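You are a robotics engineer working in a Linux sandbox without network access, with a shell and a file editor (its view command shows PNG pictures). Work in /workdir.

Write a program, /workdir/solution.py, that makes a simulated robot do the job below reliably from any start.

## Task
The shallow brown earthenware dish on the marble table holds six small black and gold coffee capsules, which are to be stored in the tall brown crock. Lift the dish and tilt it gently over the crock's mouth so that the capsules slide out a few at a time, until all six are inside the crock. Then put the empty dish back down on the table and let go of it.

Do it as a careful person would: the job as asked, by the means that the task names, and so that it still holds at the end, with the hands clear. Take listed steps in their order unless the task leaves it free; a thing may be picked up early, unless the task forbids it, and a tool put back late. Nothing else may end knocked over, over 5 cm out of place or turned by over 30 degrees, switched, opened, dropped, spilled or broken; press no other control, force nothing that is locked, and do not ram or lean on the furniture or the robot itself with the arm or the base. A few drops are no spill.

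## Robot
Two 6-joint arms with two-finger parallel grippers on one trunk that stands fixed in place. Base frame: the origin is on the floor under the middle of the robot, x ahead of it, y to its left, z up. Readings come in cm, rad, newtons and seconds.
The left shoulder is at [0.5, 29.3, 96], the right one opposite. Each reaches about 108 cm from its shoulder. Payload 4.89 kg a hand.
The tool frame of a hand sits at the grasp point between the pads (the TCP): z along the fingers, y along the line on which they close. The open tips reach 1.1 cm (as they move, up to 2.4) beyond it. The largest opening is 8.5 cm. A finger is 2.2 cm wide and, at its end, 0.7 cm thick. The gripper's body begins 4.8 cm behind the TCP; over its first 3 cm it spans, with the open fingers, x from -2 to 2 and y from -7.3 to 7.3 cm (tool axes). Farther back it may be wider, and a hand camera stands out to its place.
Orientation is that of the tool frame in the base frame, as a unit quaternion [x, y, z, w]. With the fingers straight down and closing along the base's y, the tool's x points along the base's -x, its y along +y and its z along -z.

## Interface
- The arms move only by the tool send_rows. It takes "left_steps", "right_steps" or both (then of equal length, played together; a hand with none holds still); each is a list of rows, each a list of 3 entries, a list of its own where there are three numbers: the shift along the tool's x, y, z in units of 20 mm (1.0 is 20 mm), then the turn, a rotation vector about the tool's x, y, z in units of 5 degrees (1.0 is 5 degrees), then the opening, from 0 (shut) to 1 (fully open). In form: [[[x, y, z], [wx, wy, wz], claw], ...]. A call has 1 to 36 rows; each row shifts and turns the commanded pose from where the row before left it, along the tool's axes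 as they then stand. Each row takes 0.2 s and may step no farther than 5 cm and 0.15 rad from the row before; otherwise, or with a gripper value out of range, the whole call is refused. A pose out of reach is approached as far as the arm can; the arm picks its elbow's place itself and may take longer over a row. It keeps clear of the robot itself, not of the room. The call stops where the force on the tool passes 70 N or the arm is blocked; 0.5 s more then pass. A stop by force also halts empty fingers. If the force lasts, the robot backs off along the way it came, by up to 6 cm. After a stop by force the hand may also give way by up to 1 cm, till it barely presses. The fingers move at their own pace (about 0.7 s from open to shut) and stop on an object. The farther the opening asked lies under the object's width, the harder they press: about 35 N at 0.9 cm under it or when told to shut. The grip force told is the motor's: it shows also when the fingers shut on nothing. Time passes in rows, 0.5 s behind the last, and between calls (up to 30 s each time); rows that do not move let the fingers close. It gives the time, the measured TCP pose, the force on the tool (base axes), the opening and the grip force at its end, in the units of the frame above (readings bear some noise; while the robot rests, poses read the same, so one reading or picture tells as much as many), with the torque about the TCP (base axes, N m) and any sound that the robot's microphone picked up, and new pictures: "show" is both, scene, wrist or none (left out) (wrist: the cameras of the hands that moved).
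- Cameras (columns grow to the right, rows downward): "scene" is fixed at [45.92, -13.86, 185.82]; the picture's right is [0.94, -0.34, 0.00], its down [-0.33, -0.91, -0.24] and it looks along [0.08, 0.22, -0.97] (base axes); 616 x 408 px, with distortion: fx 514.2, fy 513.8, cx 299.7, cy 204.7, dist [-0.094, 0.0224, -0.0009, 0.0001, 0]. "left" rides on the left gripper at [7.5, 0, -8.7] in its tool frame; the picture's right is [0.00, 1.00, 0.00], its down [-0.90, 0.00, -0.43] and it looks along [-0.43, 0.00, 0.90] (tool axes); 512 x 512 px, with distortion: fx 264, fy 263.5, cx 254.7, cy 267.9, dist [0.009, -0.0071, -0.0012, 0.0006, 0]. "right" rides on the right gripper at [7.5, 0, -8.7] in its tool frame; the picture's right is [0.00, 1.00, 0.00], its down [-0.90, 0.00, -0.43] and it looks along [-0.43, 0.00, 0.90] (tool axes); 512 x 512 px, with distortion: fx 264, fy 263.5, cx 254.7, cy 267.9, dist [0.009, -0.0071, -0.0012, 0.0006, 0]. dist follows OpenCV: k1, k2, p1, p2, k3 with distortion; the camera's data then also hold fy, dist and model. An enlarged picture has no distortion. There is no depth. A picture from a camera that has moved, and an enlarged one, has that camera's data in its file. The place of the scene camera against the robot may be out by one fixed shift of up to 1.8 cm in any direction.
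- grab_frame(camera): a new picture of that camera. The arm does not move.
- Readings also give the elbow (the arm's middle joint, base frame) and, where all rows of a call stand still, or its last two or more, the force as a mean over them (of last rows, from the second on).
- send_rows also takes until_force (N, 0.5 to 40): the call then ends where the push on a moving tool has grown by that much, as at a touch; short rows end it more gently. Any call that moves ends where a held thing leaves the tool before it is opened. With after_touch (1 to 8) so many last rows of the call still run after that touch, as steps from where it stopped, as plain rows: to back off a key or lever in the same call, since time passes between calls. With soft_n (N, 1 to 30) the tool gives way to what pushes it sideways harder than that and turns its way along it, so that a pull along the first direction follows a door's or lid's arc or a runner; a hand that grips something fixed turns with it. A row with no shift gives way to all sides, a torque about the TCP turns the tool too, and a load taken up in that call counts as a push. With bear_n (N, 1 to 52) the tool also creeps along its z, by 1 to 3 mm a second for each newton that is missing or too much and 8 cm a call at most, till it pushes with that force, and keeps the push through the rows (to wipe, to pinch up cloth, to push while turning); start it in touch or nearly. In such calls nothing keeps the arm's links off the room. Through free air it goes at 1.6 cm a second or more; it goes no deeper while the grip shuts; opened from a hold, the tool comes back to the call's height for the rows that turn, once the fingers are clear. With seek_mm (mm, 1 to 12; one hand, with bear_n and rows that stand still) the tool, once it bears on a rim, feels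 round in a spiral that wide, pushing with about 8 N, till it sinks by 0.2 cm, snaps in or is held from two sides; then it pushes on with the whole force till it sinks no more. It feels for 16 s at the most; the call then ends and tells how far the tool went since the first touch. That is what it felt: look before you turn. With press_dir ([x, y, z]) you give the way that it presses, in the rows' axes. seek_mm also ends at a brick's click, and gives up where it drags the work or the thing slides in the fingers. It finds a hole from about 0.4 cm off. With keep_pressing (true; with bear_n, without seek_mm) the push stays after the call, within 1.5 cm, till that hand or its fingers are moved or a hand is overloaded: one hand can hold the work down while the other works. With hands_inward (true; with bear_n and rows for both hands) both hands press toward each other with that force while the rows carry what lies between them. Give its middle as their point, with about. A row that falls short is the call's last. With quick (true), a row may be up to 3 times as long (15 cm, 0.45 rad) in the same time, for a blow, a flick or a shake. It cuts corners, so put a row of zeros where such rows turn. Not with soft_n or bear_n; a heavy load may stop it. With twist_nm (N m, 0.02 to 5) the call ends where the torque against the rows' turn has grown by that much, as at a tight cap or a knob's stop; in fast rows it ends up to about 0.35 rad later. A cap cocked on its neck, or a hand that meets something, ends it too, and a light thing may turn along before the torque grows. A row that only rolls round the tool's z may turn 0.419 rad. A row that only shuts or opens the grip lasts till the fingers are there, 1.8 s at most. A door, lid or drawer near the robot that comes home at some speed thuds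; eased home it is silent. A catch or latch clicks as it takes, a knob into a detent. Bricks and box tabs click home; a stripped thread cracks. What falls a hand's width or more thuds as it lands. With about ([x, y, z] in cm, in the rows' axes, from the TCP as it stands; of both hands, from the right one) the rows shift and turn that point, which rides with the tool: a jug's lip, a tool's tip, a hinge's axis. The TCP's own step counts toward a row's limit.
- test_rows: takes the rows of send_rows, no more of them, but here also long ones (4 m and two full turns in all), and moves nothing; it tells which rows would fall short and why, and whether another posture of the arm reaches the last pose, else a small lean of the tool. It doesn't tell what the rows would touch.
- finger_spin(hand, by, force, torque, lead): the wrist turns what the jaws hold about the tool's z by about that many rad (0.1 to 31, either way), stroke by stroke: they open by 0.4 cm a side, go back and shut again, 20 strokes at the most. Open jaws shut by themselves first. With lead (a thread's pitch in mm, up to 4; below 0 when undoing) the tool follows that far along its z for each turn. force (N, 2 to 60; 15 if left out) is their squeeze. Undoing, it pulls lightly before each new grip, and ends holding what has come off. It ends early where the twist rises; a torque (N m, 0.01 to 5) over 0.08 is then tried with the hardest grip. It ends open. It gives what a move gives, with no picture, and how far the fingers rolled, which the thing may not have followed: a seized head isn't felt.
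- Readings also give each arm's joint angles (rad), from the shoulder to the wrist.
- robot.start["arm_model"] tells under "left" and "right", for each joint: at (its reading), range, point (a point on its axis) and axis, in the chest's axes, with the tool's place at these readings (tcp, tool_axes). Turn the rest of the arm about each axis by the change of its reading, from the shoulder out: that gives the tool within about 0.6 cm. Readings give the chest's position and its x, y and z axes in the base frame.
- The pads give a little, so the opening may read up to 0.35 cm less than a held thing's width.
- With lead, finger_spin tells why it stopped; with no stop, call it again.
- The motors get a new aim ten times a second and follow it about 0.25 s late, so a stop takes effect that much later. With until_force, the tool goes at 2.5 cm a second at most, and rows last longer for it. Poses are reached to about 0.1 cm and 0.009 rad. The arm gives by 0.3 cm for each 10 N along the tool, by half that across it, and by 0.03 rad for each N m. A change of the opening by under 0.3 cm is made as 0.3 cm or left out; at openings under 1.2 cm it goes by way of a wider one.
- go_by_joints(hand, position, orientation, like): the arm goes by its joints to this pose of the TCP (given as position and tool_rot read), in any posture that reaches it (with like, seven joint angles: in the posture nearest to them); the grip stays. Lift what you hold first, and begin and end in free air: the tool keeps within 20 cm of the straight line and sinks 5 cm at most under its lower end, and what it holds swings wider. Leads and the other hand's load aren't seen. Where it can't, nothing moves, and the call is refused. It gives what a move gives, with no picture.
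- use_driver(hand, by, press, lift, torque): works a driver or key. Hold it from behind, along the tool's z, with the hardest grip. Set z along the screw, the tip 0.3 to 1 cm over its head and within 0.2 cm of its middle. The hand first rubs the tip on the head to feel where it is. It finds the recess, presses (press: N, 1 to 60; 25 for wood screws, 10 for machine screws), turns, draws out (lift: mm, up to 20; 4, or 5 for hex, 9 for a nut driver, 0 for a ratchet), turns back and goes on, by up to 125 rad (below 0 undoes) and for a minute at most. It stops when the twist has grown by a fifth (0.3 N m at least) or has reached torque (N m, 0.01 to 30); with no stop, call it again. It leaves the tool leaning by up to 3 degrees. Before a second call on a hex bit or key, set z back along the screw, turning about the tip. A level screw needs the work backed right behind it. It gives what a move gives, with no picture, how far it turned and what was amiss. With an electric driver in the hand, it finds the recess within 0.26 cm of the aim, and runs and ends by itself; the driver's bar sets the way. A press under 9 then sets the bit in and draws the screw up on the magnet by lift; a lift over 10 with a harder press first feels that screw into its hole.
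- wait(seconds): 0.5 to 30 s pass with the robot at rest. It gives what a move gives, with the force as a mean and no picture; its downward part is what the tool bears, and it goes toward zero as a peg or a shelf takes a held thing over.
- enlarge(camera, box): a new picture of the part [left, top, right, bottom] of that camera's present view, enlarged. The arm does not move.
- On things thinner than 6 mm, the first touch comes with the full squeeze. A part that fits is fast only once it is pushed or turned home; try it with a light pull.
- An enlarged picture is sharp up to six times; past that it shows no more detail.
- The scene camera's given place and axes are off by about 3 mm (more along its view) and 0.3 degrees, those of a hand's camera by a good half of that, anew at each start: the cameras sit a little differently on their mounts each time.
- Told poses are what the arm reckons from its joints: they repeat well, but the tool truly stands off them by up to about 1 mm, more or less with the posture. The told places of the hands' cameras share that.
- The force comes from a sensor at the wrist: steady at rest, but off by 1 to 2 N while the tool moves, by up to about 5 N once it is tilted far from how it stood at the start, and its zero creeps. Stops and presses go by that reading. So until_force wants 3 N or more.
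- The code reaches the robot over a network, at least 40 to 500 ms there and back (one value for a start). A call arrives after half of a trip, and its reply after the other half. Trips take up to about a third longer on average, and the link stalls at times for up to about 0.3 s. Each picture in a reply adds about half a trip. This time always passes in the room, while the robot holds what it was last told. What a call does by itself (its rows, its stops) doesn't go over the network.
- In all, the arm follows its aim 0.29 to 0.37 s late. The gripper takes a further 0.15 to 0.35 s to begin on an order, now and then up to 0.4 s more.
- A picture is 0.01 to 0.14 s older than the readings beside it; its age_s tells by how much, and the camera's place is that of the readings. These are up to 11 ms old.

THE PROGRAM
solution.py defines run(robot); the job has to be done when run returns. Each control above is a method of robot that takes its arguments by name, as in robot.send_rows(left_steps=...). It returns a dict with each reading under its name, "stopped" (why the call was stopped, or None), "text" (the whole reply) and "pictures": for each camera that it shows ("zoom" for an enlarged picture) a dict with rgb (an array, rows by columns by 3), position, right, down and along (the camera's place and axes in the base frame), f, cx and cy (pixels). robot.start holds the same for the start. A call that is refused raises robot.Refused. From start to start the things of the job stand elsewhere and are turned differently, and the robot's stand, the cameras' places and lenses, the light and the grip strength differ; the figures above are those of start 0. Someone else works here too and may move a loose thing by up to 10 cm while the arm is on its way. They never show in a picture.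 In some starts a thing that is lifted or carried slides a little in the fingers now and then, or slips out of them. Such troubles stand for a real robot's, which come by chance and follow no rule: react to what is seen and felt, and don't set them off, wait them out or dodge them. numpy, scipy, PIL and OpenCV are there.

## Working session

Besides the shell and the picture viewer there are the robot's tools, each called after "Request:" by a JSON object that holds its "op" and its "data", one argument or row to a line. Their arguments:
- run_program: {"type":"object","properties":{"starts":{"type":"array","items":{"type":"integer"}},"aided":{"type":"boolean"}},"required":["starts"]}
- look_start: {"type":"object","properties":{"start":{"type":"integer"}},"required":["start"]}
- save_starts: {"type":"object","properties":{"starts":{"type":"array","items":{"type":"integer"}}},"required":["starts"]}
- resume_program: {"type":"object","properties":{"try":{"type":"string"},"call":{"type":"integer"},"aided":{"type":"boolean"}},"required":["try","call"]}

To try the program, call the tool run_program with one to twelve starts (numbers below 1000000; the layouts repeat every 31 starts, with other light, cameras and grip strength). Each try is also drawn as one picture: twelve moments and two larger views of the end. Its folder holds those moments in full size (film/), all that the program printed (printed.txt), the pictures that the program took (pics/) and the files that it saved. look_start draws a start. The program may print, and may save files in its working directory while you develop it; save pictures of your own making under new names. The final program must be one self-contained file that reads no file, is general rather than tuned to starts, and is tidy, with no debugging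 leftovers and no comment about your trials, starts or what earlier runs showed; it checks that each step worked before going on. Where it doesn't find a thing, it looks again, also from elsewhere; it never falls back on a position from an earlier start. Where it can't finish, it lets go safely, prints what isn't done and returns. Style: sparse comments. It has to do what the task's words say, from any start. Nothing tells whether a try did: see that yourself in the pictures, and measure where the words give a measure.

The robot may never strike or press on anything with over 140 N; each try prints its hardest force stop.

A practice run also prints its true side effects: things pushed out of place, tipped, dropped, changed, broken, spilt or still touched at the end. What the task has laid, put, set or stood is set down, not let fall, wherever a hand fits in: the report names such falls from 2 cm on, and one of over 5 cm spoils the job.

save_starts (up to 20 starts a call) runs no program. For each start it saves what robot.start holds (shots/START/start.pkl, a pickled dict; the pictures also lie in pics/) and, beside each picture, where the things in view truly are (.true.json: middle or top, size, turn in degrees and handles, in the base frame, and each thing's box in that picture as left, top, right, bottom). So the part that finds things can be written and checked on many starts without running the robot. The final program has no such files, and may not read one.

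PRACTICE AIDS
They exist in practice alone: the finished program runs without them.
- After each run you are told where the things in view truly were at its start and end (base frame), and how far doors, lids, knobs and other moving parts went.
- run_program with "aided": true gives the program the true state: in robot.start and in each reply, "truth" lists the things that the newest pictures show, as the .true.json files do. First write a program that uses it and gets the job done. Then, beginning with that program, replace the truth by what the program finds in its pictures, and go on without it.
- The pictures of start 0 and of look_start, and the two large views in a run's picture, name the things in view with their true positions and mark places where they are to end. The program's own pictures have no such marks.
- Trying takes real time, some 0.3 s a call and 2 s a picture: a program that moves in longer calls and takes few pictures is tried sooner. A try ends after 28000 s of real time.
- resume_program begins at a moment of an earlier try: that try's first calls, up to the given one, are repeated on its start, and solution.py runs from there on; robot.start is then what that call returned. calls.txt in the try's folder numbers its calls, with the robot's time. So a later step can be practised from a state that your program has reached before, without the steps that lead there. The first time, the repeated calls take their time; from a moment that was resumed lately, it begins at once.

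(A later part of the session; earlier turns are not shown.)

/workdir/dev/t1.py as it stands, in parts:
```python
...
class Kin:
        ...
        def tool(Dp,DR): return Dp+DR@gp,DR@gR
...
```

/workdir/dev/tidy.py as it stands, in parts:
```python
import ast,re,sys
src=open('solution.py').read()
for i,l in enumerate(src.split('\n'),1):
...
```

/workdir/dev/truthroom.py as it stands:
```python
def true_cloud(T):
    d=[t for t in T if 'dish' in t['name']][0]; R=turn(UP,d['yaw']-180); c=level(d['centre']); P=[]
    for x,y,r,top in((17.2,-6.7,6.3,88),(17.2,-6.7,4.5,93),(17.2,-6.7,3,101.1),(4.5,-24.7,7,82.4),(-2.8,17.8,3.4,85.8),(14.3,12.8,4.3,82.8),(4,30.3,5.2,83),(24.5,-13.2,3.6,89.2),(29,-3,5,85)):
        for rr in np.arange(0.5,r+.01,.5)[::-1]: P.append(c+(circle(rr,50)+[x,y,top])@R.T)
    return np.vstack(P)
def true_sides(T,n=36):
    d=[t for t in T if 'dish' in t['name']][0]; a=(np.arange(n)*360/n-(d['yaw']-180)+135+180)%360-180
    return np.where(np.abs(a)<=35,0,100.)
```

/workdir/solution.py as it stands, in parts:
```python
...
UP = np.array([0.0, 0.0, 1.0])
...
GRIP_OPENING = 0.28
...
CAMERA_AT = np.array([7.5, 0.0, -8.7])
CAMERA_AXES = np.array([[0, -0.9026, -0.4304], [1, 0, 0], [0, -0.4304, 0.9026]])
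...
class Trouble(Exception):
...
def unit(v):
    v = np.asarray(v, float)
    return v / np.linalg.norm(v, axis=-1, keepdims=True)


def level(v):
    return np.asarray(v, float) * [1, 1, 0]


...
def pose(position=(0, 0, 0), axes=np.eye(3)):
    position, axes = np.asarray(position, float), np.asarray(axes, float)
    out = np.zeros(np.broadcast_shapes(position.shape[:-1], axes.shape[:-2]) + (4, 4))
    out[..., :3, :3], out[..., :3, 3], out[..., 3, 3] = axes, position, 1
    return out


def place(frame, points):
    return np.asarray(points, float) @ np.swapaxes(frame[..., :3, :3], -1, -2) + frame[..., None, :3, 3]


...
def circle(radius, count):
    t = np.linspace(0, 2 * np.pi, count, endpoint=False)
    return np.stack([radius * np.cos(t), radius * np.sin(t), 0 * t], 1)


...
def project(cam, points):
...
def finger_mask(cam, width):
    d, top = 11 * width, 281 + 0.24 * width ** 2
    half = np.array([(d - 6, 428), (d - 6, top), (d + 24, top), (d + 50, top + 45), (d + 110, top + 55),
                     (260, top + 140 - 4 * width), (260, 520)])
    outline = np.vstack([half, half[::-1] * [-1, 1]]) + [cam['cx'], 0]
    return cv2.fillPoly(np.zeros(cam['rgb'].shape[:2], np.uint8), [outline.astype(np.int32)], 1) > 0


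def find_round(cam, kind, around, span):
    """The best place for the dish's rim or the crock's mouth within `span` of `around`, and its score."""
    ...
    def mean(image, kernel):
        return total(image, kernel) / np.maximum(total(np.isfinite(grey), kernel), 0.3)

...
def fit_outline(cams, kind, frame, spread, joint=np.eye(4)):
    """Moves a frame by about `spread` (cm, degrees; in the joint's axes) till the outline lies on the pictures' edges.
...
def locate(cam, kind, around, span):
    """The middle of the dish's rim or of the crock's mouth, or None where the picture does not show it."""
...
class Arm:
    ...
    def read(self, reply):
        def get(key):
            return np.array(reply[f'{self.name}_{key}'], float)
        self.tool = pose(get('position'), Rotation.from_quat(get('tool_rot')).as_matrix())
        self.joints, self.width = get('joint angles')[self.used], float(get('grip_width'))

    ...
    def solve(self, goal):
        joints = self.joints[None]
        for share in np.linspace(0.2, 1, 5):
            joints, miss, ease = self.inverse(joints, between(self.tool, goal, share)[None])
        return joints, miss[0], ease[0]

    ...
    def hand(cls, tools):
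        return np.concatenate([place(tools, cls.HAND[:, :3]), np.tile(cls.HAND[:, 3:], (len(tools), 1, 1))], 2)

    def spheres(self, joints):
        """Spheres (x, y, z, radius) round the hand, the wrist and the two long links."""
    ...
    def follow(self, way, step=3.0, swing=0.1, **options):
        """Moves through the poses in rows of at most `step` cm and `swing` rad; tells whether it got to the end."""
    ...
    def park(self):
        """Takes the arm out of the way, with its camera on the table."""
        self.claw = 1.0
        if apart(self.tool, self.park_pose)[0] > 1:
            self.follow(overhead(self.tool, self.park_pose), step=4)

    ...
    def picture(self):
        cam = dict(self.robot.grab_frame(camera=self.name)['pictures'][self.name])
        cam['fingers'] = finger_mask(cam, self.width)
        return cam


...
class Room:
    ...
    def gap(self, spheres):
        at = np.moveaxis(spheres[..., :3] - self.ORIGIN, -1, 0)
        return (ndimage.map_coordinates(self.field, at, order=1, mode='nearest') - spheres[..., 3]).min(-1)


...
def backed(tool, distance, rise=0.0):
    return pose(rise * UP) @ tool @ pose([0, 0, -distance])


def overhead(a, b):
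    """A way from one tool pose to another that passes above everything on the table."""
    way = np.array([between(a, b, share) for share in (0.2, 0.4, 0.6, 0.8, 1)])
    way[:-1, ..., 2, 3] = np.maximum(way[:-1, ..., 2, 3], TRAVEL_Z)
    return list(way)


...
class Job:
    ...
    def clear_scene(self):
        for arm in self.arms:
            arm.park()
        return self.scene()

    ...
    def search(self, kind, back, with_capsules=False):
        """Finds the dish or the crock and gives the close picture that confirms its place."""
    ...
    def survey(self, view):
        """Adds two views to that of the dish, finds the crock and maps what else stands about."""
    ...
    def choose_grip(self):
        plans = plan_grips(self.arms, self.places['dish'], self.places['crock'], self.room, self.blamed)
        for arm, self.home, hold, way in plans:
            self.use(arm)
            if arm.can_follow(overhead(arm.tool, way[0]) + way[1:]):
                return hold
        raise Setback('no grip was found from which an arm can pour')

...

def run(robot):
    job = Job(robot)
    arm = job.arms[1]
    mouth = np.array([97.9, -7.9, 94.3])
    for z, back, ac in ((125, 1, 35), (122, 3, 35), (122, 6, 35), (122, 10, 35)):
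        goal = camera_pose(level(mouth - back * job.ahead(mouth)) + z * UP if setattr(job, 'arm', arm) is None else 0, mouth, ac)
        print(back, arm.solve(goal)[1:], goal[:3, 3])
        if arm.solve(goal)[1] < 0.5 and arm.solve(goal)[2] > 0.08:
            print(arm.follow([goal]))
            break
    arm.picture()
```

Request:
{"op": "resume_program", "data": {
  "try": "028_start230",
  "call": 128
}}

```text
start 230: the program ran to its end; ended at 192 s after 1 calls; force stops 0; side effects: none; picture: runs/029_start230/film.png
truly, at the start (base frame, cm): earthenware dish middle [76.8, 6.8, 76.9], turned 0.0 degrees; salting crock middle [97.9, -7.9, 84.3], turned 0.0 degrees; coffee capsule middle [71.8, 9.3, 76.5], turned -79.0 degrees; coffee capsule middle [75.2, 11.8, 76.5], turned -51.0 degrees; coffee capsule middle [71.2, 5.2, 76.5], turned -3.0 degrees; coffee capsule middle [80.8, 6.8, 76.5], turned 0.0 degrees; coffee capsule middle [76.8, 2.8, 76.5], turned 0.0 degrees; coffee capsule middle [76.8, 6.8, 76.5], turned 0.0 degrees
truly, at the end (base frame, cm): earthenware dish middle [76.2, 7.5, 76.9], turned 6.0 degrees; salting crock middle [97.9, -7.9, 84.3], turned 0.0 degrees; coffee capsule middle [100.3, -4.7, 76.2], turned 159.0 degrees; coffee capsule middle [102.0, -7.3, 76.2], turned 119.0 degrees; coffee capsule middle [94.4, -11.1, 76.3], turned -120.0 degrees; coffee capsule middle [102.2, -9.8, 76.2], turned -53.0 degrees; coffee capsule middle [99.2, -11.4, 76.3], turned 16.0 degrees
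1 (np.float64(17.889041515245065), np.float64(0.031154928623735194)) [105.97585156  -7.7555538  117.94654044]
3 (np.float64(14.153460383072476), np.float64(0.0303967572945202)) [104.48416476  -7.63932495 115.64693998]
6 (np.float64(12.054413611782678), np.float64(0.19328964648545544)) [102.11223656  -7.78909658 116.68977116]
10 (np.float64(6.242882941805908), np.float64(-0.180084968895567)) [ 98.75848305  -8.20462947 118.09004504]
```

```bash
cd /workdir && python3 - <<'EOF'
src=open('dev/clean_v1.py').read()
src=src[:src.index('def run(robot):')]+'''def run(robot):
    job = Job(robot)
    arm = job.arms[1]
    mouth = np.array([97.9, -7.9, 94.3])
    floor = level(mouth) + 76.3 * UP + circle(4.3, 24)
    rng = np.random.default_rng(0)
    best = []
    for _ in range(1500):
        goal = pose(arm.tool[:3, 3] + rng.uniform([-5, -18, -22], [25, 10, 0]), Rotation.from_rotvec(rng.normal(size=3) * 0.45).as_matrix() @ arm.tool[:3, :3])
        eye = place(goal, [CAMERA_AT])[0]
        d = unit(mouth - eye) @ goal[:3, :3] @ CAMERA_AXES
        if d[2] <= 0 or abs(d[0] / d[2]) > 0.7 or not -0.75 < d[1] / d[2] < 0.0:
            continue
        hit = eye + (floor - eye) * ((eye[2] - 94.3) / (eye[2] - 76.3))
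        seen = np.linalg.norm(level(hit - mouth), axis=1) < 6.6
        q, miss, ease = arm.solve(goal)
        sp = np.concatenate(arm.spheres(q), 1)
        if miss < 0.3 and ease > 0.08 and (sp[0, :, 2] - sp[0, :, 3])[sp[0, :, 0] > 40].min() > 100:
            best.append((seen[6:15].sum() + 0.1 * seen.sum(), goal))
    best.sort(key=lambda b: -b[0])
    print(len(best), best[0][0], place(best[0][1], [CAMERA_AT]))
    print(arm.follow([best[0][1]]))
    arm.picture()
'''
open('solution.py','w').write(src)
EOF
python3 -c "import solution"
```

```text
(no output)
```

Request:
{"op": "resume_program", "data": {
  "try": "028_start230",
  "call": 128
}}

```text
start 230: the program ran to its end; ended at 198 s after 2 calls; force stops 0; side effects: none; picture: runs/030_start230/film.png
truly, at the start (base frame, cm): earthenware dish middle [76.8, 6.8, 76.9], turned 0.0 degrees; salting crock middle [97.9, -7.9, 84.3], turned 0.0 degrees; coffee capsule middle [71.8, 9.3, 76.5], turned -79.0 degrees; coffee capsule middle [75.2, 11.8, 76.5], turned -51.0 degrees; coffee capsule middle [71.2, 5.2, 76.5], turned -3.0 degrees; coffee capsule middle [80.8, 6.8, 76.5], turned 0.0 degrees; coffee capsule middle [76.8, 2.8, 76.5], turned 0.0 degrees; coffee capsule middle [76.8, 6.8, 76.5], turned 0.0 degrees
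truly, at the end (base frame, cm): earthenware dish middle [76.2, 7.5, 76.9], turned 6.0 degrees; salting crock middle [97.9, -7.9, 84.3], turned 0.0 degrees; coffee capsule middle [100.3, -4.7, 76.2], turned 159.0 degrees; coffee capsule middle [102.0, -7.3, 76.2], turned 119.0 degrees; coffee capsule middle [94.4, -11.1, 76.3], turned -120.0 degrees; coffee capsule middle [102.2, -9.8, 76.2], turned -53.0 degrees; coffee capsule middle [99.2, -11.4, 76.3], turned 16.0 degrees; coffee capsule middle [95.2, -4.5, 76.3], turned -118.0 degrees; ribbed glass middle [79.6, -11.0, 80.0], turned 0.0 degrees; woven place mat middle [99.3, -6.5, 74.2], turned 49.0 degrees
364 6.7 [[ 88.10819189 -13.89494115 117.91740822]]
True
```

```bash
cd /workdir && cp dev/clean_v1.py solution.py && cmp solution.py runs/028_start230/solution.py && echo restored
```

```text
restored
```

Request:
{"op": "run_program", "data": {
  "starts": [237,241,246,247,218,220,221,223]
}}

```text
start 237: the program ran to its end; ended at 222 s after 131 calls; force stops 0; side effects: none; picture: runs/031_start237/film.png
truly, at the start (base frame, cm): earthenware dish middle [74.1, -6.8, 76.9], turned 180.0 degrees; salting crock middle [53.0, 7.9, 84.3], turned 180.0 degrees; coffee capsule middle [79.1, -9.3, 76.5], turned 101.0 degrees; coffee capsule middle [75.7, -11.8, 76.5], turned 129.0 degrees; coffee capsule middle [79.7, -5.2, 76.5], turned 177.0 degrees; coffee capsule middle [70.1, -6.8, 76.5], turned 180.0 degrees; coffee capsule middle [74.1, -2.8, 76.5], turned 180.0 degrees; coffee capsule middle [74.1, -6.8, 76.5], turned 180.0 degrees
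truly, at the end (base frame, cm): earthenware dish middle [73.5, -6.3, 76.9], turned -173.0 degrees; salting crock middle [53.0, 7.9, 84.3], turned 180.0 degrees; coffee capsule middle [55.5, 4.3, 76.4], turned 14.0 degrees; coffee capsule middle [56.3, 9.7, 76.3], turned -70.0 degrees; coffee capsule middle [55.9, 12.2, 76.3], turned -123.0 degrees; coffee capsule middle [51.3, 11.7, 76.3], turned -42.0 degrees; coffee capsule middle [51.8, 8.5, 76.4], turned -81.0 degrees; coffee capsule middle [49.5, 5.5, 76.2], turned -113.0 degrees
Done: the capsules are poured into the crock and the empty dish is back on the table.

start 241: the program ran to its end; ended at 218 s after 132 calls; force stops 0; side effects: none; picture: runs/031_start241/film.png
truly, at the start (base frame, cm): earthenware dish middle [96.2, 1.8, 76.9], turned -135.0 degrees; salting crock middle [70.9, -2.7, 84.3], turned -135.0 degrees; coffee capsule middle [101.5, 3.6, 76.5], turned 146.0 degrees; coffee capsule middle [100.9, -0.6, 76.5], turned 174.0 degrees; coffee capsule middle [99.1, 6.9, 76.5], turned -138.0 degrees; coffee capsule middle [93.4, -1.0, 76.5], turned -135.0 degrees; coffee capsule middle [93.4, 4.6, 76.5], turned -135.0 degrees; coffee capsule middle [96.2, 1.8, 76.5], turned -135.0 degrees
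truly, at the end (base frame, cm): earthenware dish middle [95.8, 1.7, 76.9], turned -133.0 degrees; salting crock middle [70.9, -2.7, 84.3], turned -135.0 degrees; coffee capsule middle [69.6, -0.5, 76.4], turned -143.0 degrees; coffee capsule middle [67.8, -6.3, 76.2], turned 29.0 degrees; coffee capsule middle [70.7, -6.7, 76.3], turned -75.0 degrees; coffee capsule middle [74.7, -0.4, 76.3], turned 101.0 degrees; coffee capsule middle [72.5, -3.4, 76.3], turned -96.0 degrees; coffee capsule middle [72.6, 1.4, 76.3], turned -177.0 degrees
Done: the capsules are poured into the crock and the empty dish is back on the table.

start 246: the program ran to its end; ended at 248 s after 144 calls; force stops 0; side effects: none; picture: runs/031_start246/film.png
truly, at the start (base frame, cm): earthenware dish middle [96.9, 2.5, 76.9], turned -135.0 degrees; salting crock middle [71.6, -2.0, 84.3], turned -135.0 degrees; coffee capsule middle [102.2, 4.3, 76.5], turned 146.0 degrees; coffee capsule middle [101.6, 0.1, 76.5], turned 174.0 degrees; coffee capsule middle [99.8, 7.6, 76.5], turned -138.0 degrees; coffee capsule middle [94.1, -0.3, 76.5], turned -135.0 degrees; coffee capsule middle [94.1, 5.3, 76.5], turned -135.0 degrees; coffee capsule middle [96.9, 2.5, 76.5], turned -135.0 degrees
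truly, at the end (base frame, cm): earthenware dish middle [96.3, 1.1, 76.9], turned -133.0 degrees; salting crock middle [71.6, -2.0, 84.3], turned -135.0 degrees; coffee capsule middle [67.7, -3.3, 76.3], turned -66.0 degrees; coffee capsule middle [74.6, 1.1, 76.4], turned -168.0 degrees; coffee capsule middle [72.2, 2.5, 76.6], turned 68.0 degrees; coffee capsule middle [75.2, 1.6, 79.0], turned -77.0 degrees; coffee capsule middle [75.0, -5.4, 76.2], turned -70.0 degrees; coffee capsule middle [76.7, -2.1, 76.3], turned -134.0 degrees
Setback: the dish is not seen where it was.
Done: the capsules are poured into the crock and the empty dish is back on the table.

start 247: the program ran to its end; ended at 240 s after 132 calls; force stops 0; side effects: none; picture: runs/031_start247/film.png
truly, at the start (base frame, cm): earthenware dish middle [96.9, 2.5, 76.9], turned -135.0 degrees; salting crock middle [71.6, -2.0, 84.3], turned -135.0 degrees; coffee capsule middle [102.2, 4.3, 76.5], turned 146.0 degrees; coffee capsule middle [101.6, 0.1, 76.5], turned 174.0 degrees; coffee capsule middle [99.8, 7.6, 76.5], turned -138.0 degrees; coffee capsule middle [94.1, -0.3, 76.5], turned -135.0 degrees; coffee capsule middle [94.1, 5.3, 76.5], turned -135.0 degrees; coffee capsule middle [96.9, 2.5, 76.5], turned -135.0 degrees
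truly, at the end (base frame, cm): earthenware dish middle [97.3, 2.6, 76.9], turned -138.0 degrees; salting crock middle [71.6, -2.0, 84.3], turned -135.0 degrees; coffee capsule middle [70.5, -6.3, 76.2], turned 57.0 degrees; coffee capsule middle [75.9, -3.3, 76.4], turned -72.0 degrees; coffee capsule middle [74.1, -5.9, 76.2], turned 85.0 degrees; coffee capsule middle [74.6, 1.5, 76.3], turned 74.0 degrees; coffee capsule middle [67.5, -2.4, 76.3], turned -104.0 degrees; coffee capsule middle [69.4, 1.9, 76.4], turned 156.0 degrees
Done: the capsules are poured into the crock and the empty dish is back on the table.

start 218: the program ran to its end; ended at 228 s after 128 calls; force stops 0; side effects: none; picture: runs/031_start218/film.png
truly, at the start (base frame, cm): earthenware dish middle [75.0, -0.1, 76.9], turned 180.0 degrees; salting crock middle [54.0, 14.7, 84.3], turned 180.0 degrees; coffee capsule middle [80.0, -2.6, 76.5], turned 101.0 degrees; coffee capsule middle [76.6, -5.1, 76.5], turned 129.0 degrees; coffee capsule middle [80.6, 1.5, 76.5], turned 177.0 degrees; coffee capsule middle [71.0, -0.1, 76.5], turned 180.0 degrees; coffee capsule middle [75.0, 3.9, 76.5], turned 180.0 degrees; coffee capsule middle [75.0, -0.1, 76.5], turned 180.0 degrees
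truly, at the end (base frame, cm): earthenware dish middle [74.1, 0.4, 76.9], turned -175.0 degrees; salting crock middle [54.0, 14.7, 84.3], turned 180.0 degrees; coffee capsule middle [57.0, 18.0, 76.3], turned -174.0 degrees; coffee capsule middle [50.4, 12.1, 76.3], turned -148.0 degrees; coffee capsule middle [54.3, 12.2, 76.3], turned 19.0 degrees; coffee capsule middle [50.7, 14.9, 76.4], turned 39.0 degrees; coffee capsule middle [53.2, 18.8, 76.3], turned 164.0 degrees; coffee capsule middle [58.2, 14.6, 76.4], turned -162.0 degrees
Done: the capsules are poured into the crock and the empty dish is back on the table.

start 220: the program ran to its end; ended at 181 s after 128 calls; force stops 0; side effects: none; picture: runs/031_start220/film.png
truly, at the start (base frame, cm): earthenware dish middle [70.0, 4.3, 76.9], turned 180.0 degrees; salting crock middle [49.0, 19.0, 84.3], turned 180.0 degrees; coffee capsule middle [75.0, 1.8, 76.5], turned 101.0 degrees; coffee capsule middle [71.6, -0.7, 76.5], turned 129.0 degrees; coffee capsule middle [75.6, 5.9, 76.5], turned 177.0 degrees; coffee capsule middle [66.0, 4.3, 76.5], turned 180.0 degrees; coffee capsule middle [70.0, 8.3, 76.5], turned 180.0 degrees; coffee capsule middle [70.0, 4.3, 76.5], turned 180.0 degrees
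truly, at the end (base frame, cm): earthenware dish middle [71.4, 3.3, 76.9], turned 168.0 degrees; salting crock middle [49.0, 19.0, 84.3], turned 180.0 degrees; coffee capsule middle [46.5, 16.0, 76.2], turned -145.0 degrees; coffee capsule middle [53.0, 17.8, 76.3], turned 80.0 degrees; coffee capsule middle [51.9, 15.1, 76.4], turned -7.0 degrees; coffee capsule middle [45.9, 23.5, 78.8], turned -155.0 degrees; coffee capsule middle [46.3, 22.0, 76.6], turned 10.0 degrees; coffee capsule middle [44.0, 19.1, 76.2], turned -88.0 degrees
Done: the capsules are poured into the crock and the empty dish is back on the table.

start 221: the program ran to its end; ended at 218 s after 132 calls; force stops 0; side effects: none; picture: runs/031_start221/film.png
truly, at the start (base frame, cm): earthenware dish middle [83.0, -11.8, 76.9], turned 180.0 degrees; salting crock middle [61.9, 2.9, 84.3], turned -180.0 degrees; coffee capsule middle [88.0, -14.3, 76.5], turned 101.0 degrees; coffee capsule middle [84.6, -16.8, 76.5], turned 129.0 degrees; coffee capsule middle [88.6, -10.2, 76.5], turned 177.0 degrees; coffee capsule middle [79.0, -11.8, 76.5], turned 180.0 degrees; coffee capsule middle [83.0, -7.8, 76.5], turned 180.0 degrees; coffee capsule middle [83.0, -11.8, 76.5], turned 180.0 degrees
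truly, at the end (base frame, cm): earthenware dish middle [83.4, -12.3, 76.9], turned 176.0 degrees; salting crock middle [61.9, 2.9, 84.3], turned -180.0 degrees; coffee capsule middle [60.0, 2.3, 76.9], turned -33.0 degrees; coffee capsule middle [57.0, 2.2, 76.2], turned 37.0 degrees; coffee capsule middle [66.4, 3.9, 76.4], turned 110.0 degrees; coffee capsule middle [65.4, 0.1, 76.3], turned 86.0 degrees; coffee capsule middle [59.3, -0.5, 76.2], turned -34.0 degrees; coffee capsule middle [59.5, 6.1, 76.4], turned 146.0 degrees
Done: the capsules are poured into the crock and the empty dish is back on the table.

start 223: the program ran to its end; ended at 201 s after 131 calls; force stops 0; side effects: none; picture: runs/031_start223/film.png
truly, at the start (base frame, cm): earthenware dish middle [70.0, -24.8, 76.9], turned 180.0 degrees; salting crock middle [48.9, -10.1, 84.3], turned -180.0 degrees; coffee capsule middle [75.0, -27.3, 76.5], turned 101.0 degrees; coffee capsule middle [71.6, -29.8, 76.5], turned 129.0 degrees; coffee capsule middle [75.6, -23.2, 76.5], turned 177.0 degrees; coffee capsule middle [66.0, -24.8, 76.5], turned 180.0 degrees; coffee capsule middle [70.0, -20.8, 76.5], turned 180.0 degrees; coffee capsule middle [70.0, -24.8, 76.5], turned 180.0 degrees
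truly, at the end (base frame, cm): earthenware dish middle [69.7, -24.7, 76.9], turned -179.0 degrees; salting crock middle [48.9, -10.1, 84.3], turned -180.0 degrees; coffee capsule middle [49.0, -6.0, 76.3], turned -146.0 degrees; coffee capsule middle [48.7, -14.3, 76.4], turned -83.0 degrees; coffee capsule middle [52.2, -6.6, 76.3], turned -43.0 degrees; coffee capsule middle [48.0, -10.1, 76.3], turned -33.0 degrees; coffee capsule middle [52.7, -12.5, 76.4], turned 12.0 degrees; coffee capsule middle [46.2, -6.9, 76.3], turned 77.0 degrees
Done: the capsules are poured into the crock and the empty dish is back on the table.
```

```bash
cd /workdir && cmp solution.py dev/clean_v1.py && ls runs/031_start246/pics | grep png | head -16 && sed -n 1,36p runs/031_start246/calls.txt
```

```text
000_left.png
000_right.png
000_scene.png
004_scene.png
006_left.png
009_left.png
011_left.png
013_left.png
021_right.png
025_scene.png
027_right.png
030_right.png
032_right.png
034_right.png
040_right.png
044_right.png
1 2.9 s send_rows
2 5.8 s send_rows
3 6.0 s grab_frame
4 10.2 s send_rows
5 10.4 s grab_frame
6 12.3 s send_rows
7 12.5 s grab_frame
8 14.2 s send_rows
9 14.4 s grab_frame
10 16.6 s send_rows
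11 16.8 s grab_frame
12 29.5 s send_rows
13 29.7 s test_rows
14 36.5 s send_rows
15 44.6 s send_rows
16 44.8 s grab_frame
17 47.2 s send_rows
18 52.1 s send_rows
19 52.4 s grab_frame
20 56.5 s send_rows
21 56.8 s grab_frame
22 58.6 s send_rows
23 58.8 s grab_frame
24 60.5 s send_rows
25 60.7 s grab_frame
26 63.0 s send_rows
27 63.2 s grab_frame
28 72.8 s test_rows
29 76.7 s send_rows
30 84.8 s send_rows
31 85.1 s grab_frame
32 90.4 s send_rows
33 92.9 s send_rows
34 93.2 s grab_frame
35 93.5 s grab_frame
36 93.9 s grab_frame
```

View /workdir/runs/031_start246/film.png

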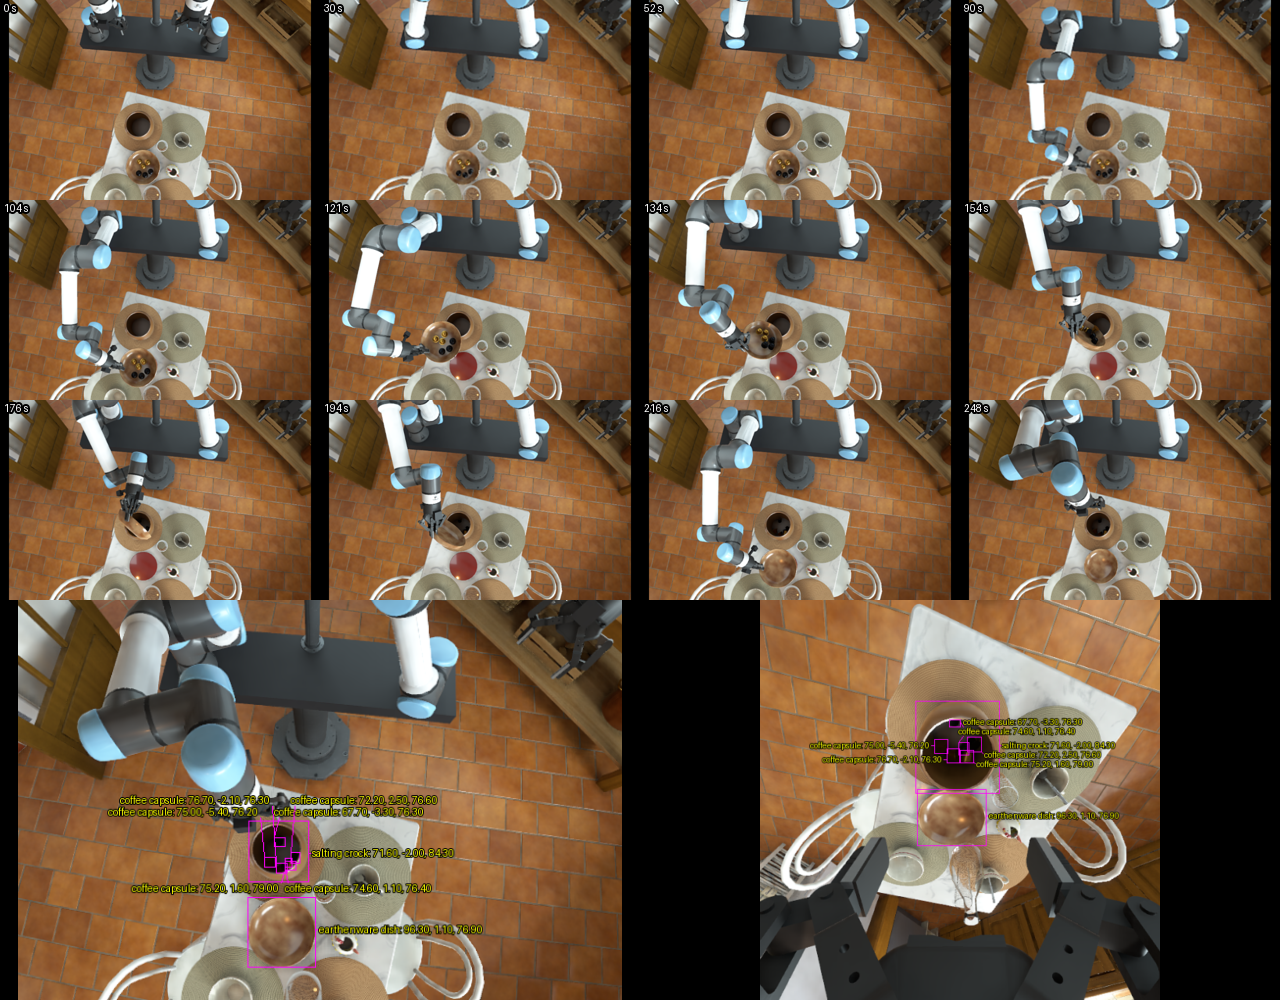

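```bash
cd /workdir && python3 - <<'EOF'
import json,numpy as np,cv2
import solution as S
d='runs/031_start246/pics/'
def load(n,w):
    j=json.load(open(d+n+'.json')); im=cv2.imread(d+n+'.png')[...,::-1].copy()
    cam={k:(np.array(v) if isinstance(v,list) else v) for k,v in j.items()}
    cam['rgb']=im; cam['fingers']=S.finger_mask(cam,w)
    return cam
c=np.array([96.9,2.5,79.])
tiles=[]
for n,w in (('006_left',8.5),('021_right',2.4),('027_right',8.5),('040_right',2.4)):
    cam=load(n,w)
    rough,score=S.find_round(cam,'dish',c,12)
    fr,sup,_=S.fit_outline([cam],'dish',S.pose(rough),[0.5,0.5,0,0,0,0])
    print(n,cam['position'].round(1),rough.round(2),round(score,3),fr[:3,3].round(2),round(sup,3))
    im=cam['rgb'][...,::-1].copy()
    for p,col in ((c,(0,255,0)),(fr[:3,3],(0,0,255))):
        for u in S.project(cam,p+S.circle(S.DISH_R,60)).astype(int): cv2.circle(im,tuple(map(int,u)),1,col,-1)
    tiles.append(im)
cv2.imwrite('dev/v246.png',np.vstack([np.hstack(tiles[:2]),np.hstack(tiles[2:])]))
EOF
```

```text
006_left [ 67.4   7.7 133. ] [97.1  2.  79. ] 0.526 [97.12  2.09 79.  ] 0.693
021_right [ 96.7 -19.3  89.9] [96.4   1.65 79.  ] 0.263 [96.74  2.62 79.  ] 0.386
027_right [ 63.8  -5.4 132.9] [96.4  2.  79. ] 0.449 [96.46  2.09 79.  ] 0.617
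040_right [ 85.3 -16.6  88.1] [96.75  0.95 79.  ] 0.218 [97.01  1.54 79.  ] 0.467
```

View /workdir/dev/v246.png

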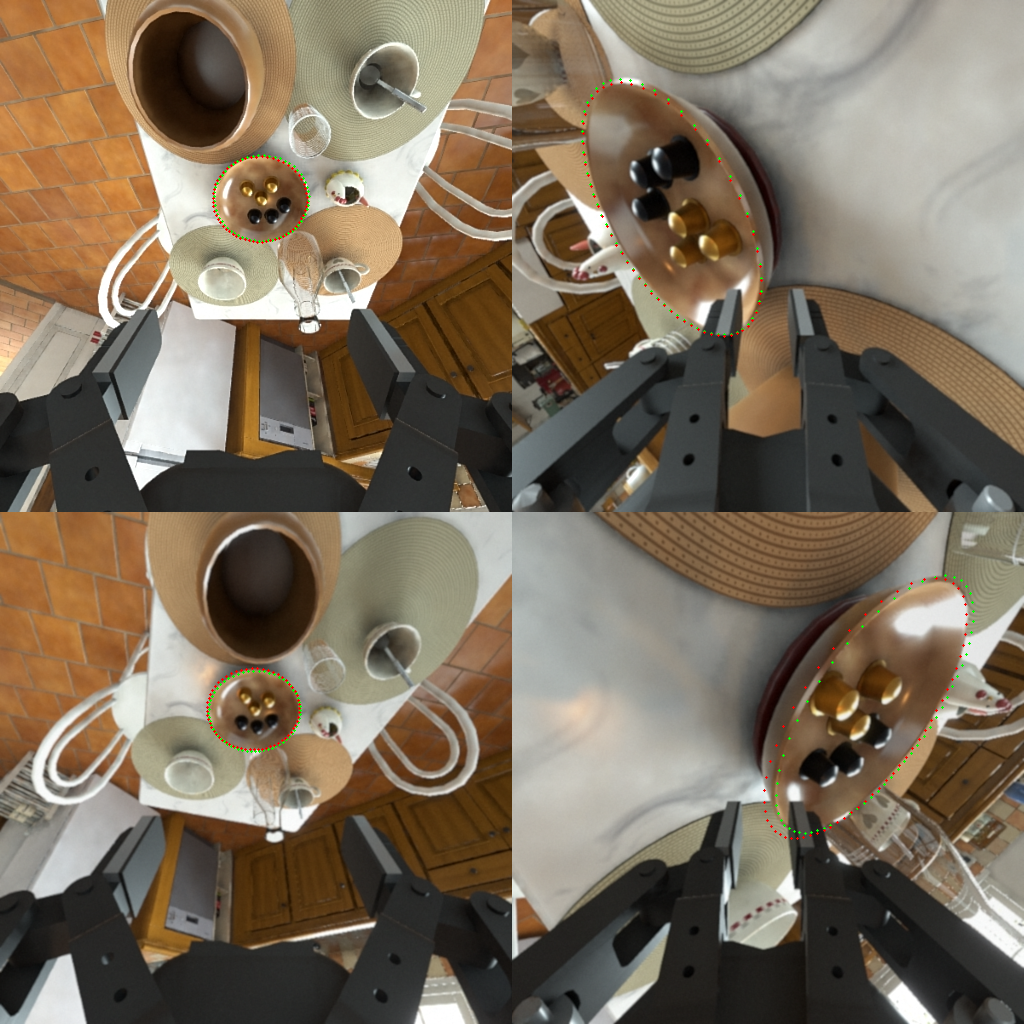

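```bash
cd /workdir && ls shots | head -70 | tr '\n' ' '; echo; ls shots/0 shots/0/pics; python3 -c "
import json;print(json.dumps(json.load(open('shots/0/pics/000_scene.true.json')))[:600])"; ls runs | tr '\n' ' '; nproc; cat runs/031_start246/pics/021_right.json
```

```text
0 1 10 11 12 13 14 15 16 17 18 19 2 20 21 22 23 24 25 26 27 28 29 3 30 31 32 33 34 35 36 37 38 39 4 5 6 7 8 9 
shots/0:
pics
start.pkl

shots/0/pics:
000_left.json
000_left.png
000_left.true.json
000_right.json
000_right.png
000_right.true.json
000_scene.json
000_scene.png
000_scene.true.json
{"time_s": 0.0, "things": [{"name": "earthenware dish", "centre": [78.1, -6.8, 76.9], "size": [21.6, 21.6, 4.4], "yaw": 180.0, "tilt": 0, "foot_top_z": [74.7, 79.1], "box": [385, 197, 486, 298]}, {"name": "salting crock", "centre": [57.0, 7.9, 84.3], "size": [18.0, 17.1, 20.0], "yaw": 180.0, "tilt": 0, "foot_top_z": [74.2, 94.4], "box": [276, 160, 365, 255]}, {"name": "coffee capsule", "centre": [83.1, -9.3, 76.5], "size": [3.7, 3.5, 2.7], "yaw": 101.0, "tilt": 0, "foot_top_z": [75.2, 77.9], "box": [448, 243, 465, 260]}, {"name": "coffee capsule", "centre": [79.7, -11.8, 76.5], "size": [3.7, 3
003_start0 004_start0 005_start0 006_start0 007_start0 008_start0 008_start13 008_start16 008_start25 008_start29 008_start3 009_start0 009_start3 010_start1 010_start10 010_start11 010_start2 010_start4 010_start5 010_start6 010_start7 010_start8 010_start9 011_start0 011_start10 011_start3 012_start14 012_start15 012_start17 012_start18 012_start19 012_start20 012_start21 012_start22 012_start23 012_start24 012_start26 012_start27 013_start18 014_start13 014_start16 014_start18 014_start29 014_start44 015_start10 015_start13 015_start29 016_start13 017_start13 018_start13 019_start18 019_start24 019_start3 019_start44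 020_start10 020_start14 020_start18 020_start24 020_start3 020_start44 021_start12 021_start28 021_start30 021_start34 021_start41 021_start49 021_start55 021_start75 022_start49 023_start49 024_start106 024_start41 024_start46 024_start49 024_start53 024_start62 024_start64 025_start62 026_start53 027_start35 027_start36 027_start38 027_start40 027_start60 028_start217 028_start219 028_start222 028_start227 028_start230 028_start235 029_start230 030_start230 031_start218 031_start220 031_start221 031_start223 031_start237 031_start241 031_start246 031_start247 2
{"position": [96.66, -19.28, 89.87], "right": [-0.4066, -0.7, -0.5871], "down": [-0.8742, 0.1114, 0.4726], "along": [-0.2654, 0.7054, -0.6572], "f": 264.0, "cx": 254.7, "cy": 267.9, "fy": 263.5, "dist": [0.009, -0.0071, -0.0012, 0.0006, 0], "model": "radial", "age_s": 0.049}
```

```bash
cd /workdir && cat > dev/t40.py <<'EOF'
import json,glob,os,re,sys,pickle,numpy as np,cv2
import solution as S
def load(p,w):
    j=json.load(open(p[:-4]+'.json')); im=cv2.imread(p)[...,::-1].copy()
    cam={k:(np.array(v) if isinstance(v,list) else v) for k,v in j.items()}
    cam['rgb']=im
    if 'scene' not in p: cam['fingers']=S.finger_mask(cam,w)
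    return cam
def truth(s):
    t=json.load(open(f'shots/{s%31}/pics/000_scene.true.json'))['things']
    c=[x for x in t if x['name']=='earthenware dish'][0]['centre']
    return np.array([c[0],c[1],79.])
def cases():
    for r in sorted(glob.glob('runs/*')):
        n,s=map(int,re.findall(r'\d+',r))
        if n<14 or n in (22,23,25,26,27,29,30): continue
        pics=sorted(p for p in glob.glob(r+'/pics/*.png') if 'scene' not in p and '/000_' not in p)
        if not pics: continue
        z=[json.load(open(p[:-4]+'.json'))['position'][2] for p in pics]
        low=[i for i,v in enumerate(z) if v<100]
        if not low or z[0]<125: continue
        yield r,s,pics[0],pics[low[0]],pics[:low[0]]
if __name__=='__main__':
    E=[]
    for r,s,a,b,_ in cases():
        c=truth(s); A=load(a,8.5); B=load(b,2.4)
        pa=S.locate(A,'dish',c,14)
        rough,score=S.find_round(B,'dish',pa,12)
        fr,sup,_=S.fit_outline([B],'dish',S.pose(rough),[0.5,0.5,0,0,0,0])
        u=S.unit(S.level(B['position']-c)); v=np.cross(S.UP,u)
        ea,eb=pa-c,fr[:3,3]-c
        E.append([ea@u,ea@v,eb@u,eb@v,score,sup])
        print(r,'z %.0f'%B['position'][2],np.round(E[-1],2))
    E=np.array(E); print(E.mean(0).round(2),E.std(0).round(2),np.abs(E).max(0).round(2),E.min(0).round(2))
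EOF
PYTHONPATH=. python3 dev/t40.py
```

```text
Traceback (most recent call last):
  File "/workdir/dev/t40.py", line 1, in <module>
    import json,glob,os,re,sys,pickle,numpy as np,cv2
ModuleNotFoundError: No module named 'cv2'
```

```bash
cd /workdir && cat dev/go.sh; echo $PYTHONPATH; PYTHONPATH=.:$PYTHONPATH python3 dev/t40.py
```

```text
cd /workdir; cat src/a_head.py src/b_vision.py src/c_arm.py src/d_plan.py dev/truthroom.py dev/data.py $@ > dev/t.py; python3 dev/t.py
runs/015_start10 z 91 [-0.06  0.3  -0.07  0.22  0.39  0.66]
runs/015_start13 z 92 [-0.35  0.25  0.08  0.09  0.45  0.59]
runs/015_start29 z 91 [ 0.17  0.2  -0.19  0.17  0.31  0.59]
runs/016_start13 z 90 [0.33 1.32 0.07 0.13 0.42 0.57]
runs/019_start18 z 91 [ 0.5   0.1   0.15 -0.02  0.29  0.5 ]
runs/019_start24 z 91 [ 0.12  0.04 -0.43  0.14  0.29  0.52]
runs/019_start3 z 92 [ 0.08 -0.23 -0.07  0.05  0.28  0.6 ]
runs/019_start44 z 92 [0.09 0.15 0.   0.18 0.45 0.6 ]
runs/020_start10 z 91 [-0.1   0.27 -0.08  0.19  0.32  0.68]
runs/020_start14 z 91 [ 0.42 -0.07 -0.34 -0.19  0.27  0.6 ]
runs/020_start18 z 92 [ 0.51  0.03  0.73 -0.    0.26  0.45]
runs/020_start24 z 91 [ 0.21 -0.09 -0.41  0.12  0.31  0.53]
runs/020_start3 z 90 [ 0.21 -0.15 -0.06  0.07  0.35  0.63]
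runs/020_start44 z 92 [0.15 0.16 0.01 0.14 0.43 0.56]
runs/021_start12 z 91 [ 0.08  0.16 -0.24 -0.11  0.33  0.53]
runs/021_start28 z 91 [0.25 0.03 0.   0.11 0.34 0.62]
runs/021_start30 z 91 [ 0.69 -0.04  0.28 -0.17  0.3   0.47]
runs/021_start34 z 92 [ 0.38  0.25 -0.17  0.08  0.27  0.63]
runs/021_start41 z 88 [-0.22  0.19 -0.41  0.12  0.33  0.65]
runs/021_start49 z 91 [ 0.59  0.02 -0.2   0.42  0.32  0.51]
runs/021_start55 z 91 [ 0.67 -0.22 -0.12 -0.19  0.24  0.5 ]
runs/021_start75 z 92 [ 0.2  -0.15 -0.05  0.08  0.39  0.45]
runs/024_start106 z 90 [ 0.03  0.01  0.09 -0.1   0.34  0.52]
runs/024_start41 z 91 [-0.22  0.09  0.02 -0.1   0.3   0.66]
runs/024_start46 z 88 [0.18 0.11 0.05 0.23 0.23 0.57]
runs/024_start49 z 92 [ 0.53  0.1   0.22 -0.05  0.3   0.51]
runs/024_start53 z 90 [ 0.42 -0.2  -0.05  0.2   0.35  0.63]
runs/024_start62 z 88 [ 0.14  0.07 -0.13 -0.06  0.38  0.69]
runs/024_start64 z 90 [-0.08  0.13  0.04 -0.23  0.4   0.68]
runs/028_start217 z 88 [ 0.36  0.11 -0.06  0.    0.3   0.57]
runs/028_start219 z 88 [0.56 0.19 0.11 0.24 0.41 0.61]
runs/028_start222 z 88 [ 0.18  0.38 -0.35 -0.11  0.32  0.6 ]
runs/028_start227 z 91 [-0.15  0.14 -0.13  0.23  0.3   0.54]
runs/028_start230 z 90 [-0.17  0.16 -0.1   0.09  0.43  0.67]
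runs/028_start235 z 92 [ 0.06  0.17 -0.58  0.07  0.25  0.53]
runs/031_start218 z 91 [0.19 0.24 0.   0.2  0.33 0.69]
runs/031_start220 z 91 [0.34 0.24 0.11 0.27 0.33 0.59]
runs/031_start221 z 91 [ 0.59  0.32 -0.41  0.03  0.32  0.57]
runs/031_start223 z 91 [ 0.55 -0.22 -0.24  0.3   0.27  0.55]
runs/031_start237 z 92 [ 0.09  0.1  -0.    0.23  0.35  0.55]
runs/031_start241 z 91 [ 0.23 -0.38 -0.07 -0.2   0.22  0.51]
runs/031_start246 z 90 [ 0.41  0.23 -0.12 -0.16  0.28  0.39]
runs/031_start247 z 91 [ 0.25 -0.32 -0.38  0.29  0.21  0.55]
[ 0.22  0.1  -0.08  0.07  0.32  0.57] [0.26 0.26 0.22 0.16 0.06 0.07] [0.69 1.32 0.73 0.42 0.45 0.69] [-0.35 -0.38 -0.58 -0.23  0.21  0.39]
```

```bash
cd /workdir && python3 - <<'EOF'
src=open('dev/clean_v1.py').read()
src=src[:src.index('def run(robot):')]+'''def run(robot):
    job = Job(robot)
    job.overview = job.clear_scene()
    job.survey(job.search('dish', 18, with_capsules=True))
    for k in range(5):
        try:
            hold = job.choose_grip()
        except Setback:
            break
        arm = job.arm
        if job.room.gap(Arm.hand((job.home @ hold)[None]))[0] < -0.5:
            break
        arm.claw = GRIP_OPENING
        arm.follow(overhead(arm.tool, backed(job.home @ hold, 8, 18)))
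        arm.picture()
        arm.follow([backed(job.home @ hold, 8)], step=0.5, until_force=6)
        arm.picture()
        arm.follow([backed(arm.tool, 0, 18)])
        arm.park()
        job.blamed.append((job.home[:3, 0], 10))
'''
open('solution.py','w').write(src)
EOF
python3 -c "import solution"
```

```text
(no output)
```

Request:
{"op": "run_program", "data": {
  "starts": [246,247,241,235,46,14],
  "aided": true
}}

```text
start 246: the program ran to its end; ended at 166 s after 48 calls; force stops 0; side effects: none; picture: runs/032_start246/film.png
truly, at the start (base frame, cm): earthenware dish middle [96.9, 2.5, 76.9], turned -135.0 degrees; salting crock middle [71.6, -2.0, 84.3], turned -135.0 degrees; coffee capsule middle [102.2, 4.3, 76.5], turned 146.0 degrees; coffee capsule middle [101.6, 0.1, 76.5], turned 174.0 degrees; coffee capsule middle [99.8, 7.6, 76.5], turned -138.0 degrees; coffee capsule middle [94.1, -0.3, 76.5], turned -135.0 degrees; coffee capsule middle [94.1, 5.3, 76.5], turned -135.0 degrees; coffee capsule middle [96.9, 2.5, 76.5], turned -135.0 degrees
truly, at the end (base frame, cm): earthenware dish middle [96.9, 2.5, 76.9], turned -135.0 degrees; salting crock middle [71.6, -2.0, 84.3], turned -135.0 degrees; coffee capsule middle [102.2, 4.3, 76.5], turned 146.0 degrees; coffee capsule middle [101.6, 0.1, 76.5], turned 174.0 degrees; coffee capsule middle [99.8, 7.6, 76.5], turned -138.0 degrees; coffee capsule middle [94.1, -0.3, 76.5], turned -135.0 degrees; coffee capsule middle [94.1, 5.3, 76.5], turned -135.0 degrees; coffee capsule middle [96.9, 2.5, 76.5], turned -135.0 degrees

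start 247: the program ran to its end; ended at 167 s after 47 calls; force stops 0; side effects: none; picture: runs/032_start247/film.png
truly, at the start (base frame, cm): earthenware dish middle [96.9, 2.5, 76.9], turned -135.0 degrees; salting crock middle [71.6, -2.0, 84.3], turned -135.0 degrees; coffee capsule middle [102.2, 4.3, 76.5], turned 146.0 degrees; coffee capsule middle [101.6, 0.1, 76.5], turned 174.0 degrees; coffee capsule middle [99.8, 7.6, 76.5], turned -138.0 degrees; coffee capsule middle [94.1, -0.3, 76.5], turned -135.0 degrees; coffee capsule middle [94.1, 5.3, 76.5], turned -135.0 degrees; coffee capsule middle [96.9, 2.5, 76.5], turned -135.0 degrees
truly, at the end (base frame, cm): earthenware dish middle [96.9, 2.5, 76.9], turned -135.0 degrees; salting crock middle [71.6, -2.0, 84.3], turned -135.0 degrees; coffee capsule middle [102.2, 4.3, 76.5], turned 146.0 degrees; coffee capsule middle [101.6, 0.1, 76.5], turned 174.0 degrees; coffee capsule middle [99.8, 7.6, 76.5], turned -138.0 degrees; coffee capsule middle [94.1, -0.3, 76.5], turned -135.0 degrees; coffee capsule middle [94.1, 5.3, 76.5], turned -135.0 degrees; coffee capsule middle [96.9, 2.5, 76.5], turned -135.0 degrees

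start 241: the program ran to its end; ended at 161 s after 47 calls; force stops 0; side effects: none; picture: runs/032_start241/film.png
truly, at the start (base frame, cm): earthenware dish middle [96.2, 1.8, 76.9], turned -135.0 degrees; salting crock middle [70.9, -2.7, 84.3], turned -135.0 degrees; coffee capsule middle [101.5, 3.6, 76.5], turned 146.0 degrees; coffee capsule middle [100.9, -0.6, 76.5], turned 174.0 degrees; coffee capsule middle [99.1, 6.9, 76.5], turned -138.0 degrees; coffee capsule middle [93.4, -1.0, 76.5], turned -135.0 degrees; coffee capsule middle [93.4, 4.6, 76.5], turned -135.0 degrees; coffee capsule middle [96.2, 1.8, 76.5], turned -135.0 degrees
truly, at the end (base frame, cm): earthenware dish middle [96.2, 1.8, 76.9], turned -135.0 degrees; salting crock middle [70.9, -2.7, 84.3], turned -135.0 degrees; coffee capsule middle [101.5, 3.6, 76.5], turned 146.0 degrees; coffee capsule middle [100.9, -0.6, 76.5], turned 174.0 degrees; coffee capsule middle [99.1, 6.9, 76.5], turned -138.0 degrees; coffee capsule middle [93.4, -1.0, 76.5], turned -135.0 degrees; coffee capsule middle [93.4, 4.6, 76.5], turned -135.0 degrees; coffee capsule middle [96.2, 1.8, 76.5], turned -135.0 degrees

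start 235: the program ran to its end; ended at 161 s after 47 calls; force stops 0; side effects: none; picture: runs/032_start235/film.png
truly, at the start (base frame, cm): earthenware dish middle [66.9, -6.8, 76.9], turned 180.0 degrees; salting crock middle [45.8, 7.9, 84.3], turned 180.0 degrees; coffee capsule middle [71.9, -9.3, 76.5], turned 101.0 degrees; coffee capsule middle [68.5, -11.8, 76.5], turned 129.0 degrees; coffee capsule middle [72.5, -5.2, 76.5], turned 177.0 degrees; coffee capsule middle [62.9, -6.8, 76.5], turned 180.0 degrees; coffee capsule middle [66.9, -2.8, 76.5], turned 180.0 degrees; coffee capsule middle [66.9, -6.8, 76.5], turned 180.0 degrees
truly, at the end (base frame, cm): earthenware dish middle [66.9, -6.8, 76.9], turned 180.0 degrees; salting crock middle [45.8, 7.9, 84.3], turned 180.0 degrees; coffee capsule middle [71.9, -9.3, 76.5], turned 101.0 degrees; coffee capsule middle [68.5, -11.8, 76.5], turned 129.0 degrees; coffee capsule middle [72.5, -5.2, 76.5], turned 177.0 degrees; coffee capsule middle [62.9, -6.8, 76.5], turned 180.0 degrees; coffee capsule middle [66.9, -2.8, 76.5], turned 180.0 degrees; coffee capsule middle [66.9, -6.8, 76.5], turned 180.0 degrees

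start 46: the program ran to its end; ended at 139 s after 47 calls; force stops 0; side effects: none; picture: runs/032_start46/film.png
truly, at the start (base frame, cm): earthenware dish middle [78.0, -6.8, 76.9], turned 180.0 degrees; salting crock middle [56.9, 7.9, 84.3], turned -180.0 degrees; coffee capsule middle [83.0, -9.3, 76.5], turned 101.0 degrees; coffee capsule middle [79.6, -11.8, 76.5], turned 129.0 degrees; coffee capsule middle [83.6, -5.2, 76.5], turned 177.0 degrees; coffee capsule middle [74.0, -6.8, 76.5], turned 180.0 degrees; coffee capsule middle [78.0, -2.8, 76.5], turned 180.0 degrees; coffee capsule middle [78.0, -6.8, 76.5], turned 180.0 degrees
truly, at the end (base frame, cm): earthenware dish middle [78.0, -6.8, 76.9], turned 180.0 degrees; salting crock middle [56.9, 7.9, 84.3], turned -180.0 degrees; coffee capsule middle [83.0, -9.3, 76.5], turned 101.0 degrees; coffee capsule middle [79.6, -11.8, 76.5], turned 129.0 degrees; coffee capsule middle [83.6, -5.2, 76.5], turned 177.0 degrees; coffee capsule middle [74.0, -6.8, 76.5], turned 180.0 degrees; coffee capsule middle [78.0, -2.8, 76.5], turned 180.0 degrees; coffee capsule middle [78.0, -6.8, 76.5], turned 180.0 degrees

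start 14: the program ran to its end; ended at 149 s after 51 calls; force stops 0; side effects: none; picture: runs/032_start14/film.png
truly, at the start (base frame, cm): earthenware dish middle [75.0, -19.4, 76.9], turned 180.0 degrees; salting crock middle [53.9, -4.7, 84.3], turned 180.0 degrees; coffee capsule middle [80.0, -21.9, 76.5], turned 101.0 degrees; coffee capsule middle [76.6, -24.4, 76.5], turned 129.0 degrees; coffee capsule middle [80.6, -17.8, 76.5], turned 177.0 degrees; coffee capsule middle [71.0, -19.4, 76.5], turned 180.0 degrees; coffee capsule middle [75.0, -15.4, 76.5], turned 180.0 degrees; coffee capsule middle [75.0, -19.4, 76.5], turned 180.0 degrees
truly, at the end (base frame, cm): earthenware dish middle [75.0, -19.4, 76.9], turned 180.0 degrees; salting crock middle [53.9, -4.7, 84.3], turned 180.0 degrees; coffee capsule middle [80.0, -21.9, 76.5], turned 101.0 degrees; coffee capsule middle [76.6, -24.4, 76.5], turned 129.0 degrees; coffee capsule middle [80.6, -17.8, 76.5], turned 177.0 degrees; coffee capsule middle [71.0, -19.4, 76.5], turned 180.0 degrees; coffee capsule middle [75.0, -15.4, 76.5], turned 180.0 degrees; coffee capsule middle [75.0, -19.4, 76.5], turned 180.0 degrees
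```

```bash
cd /workdir && cp dev/clean_v1.py solution.py && echo restored
```

```text
restored
```

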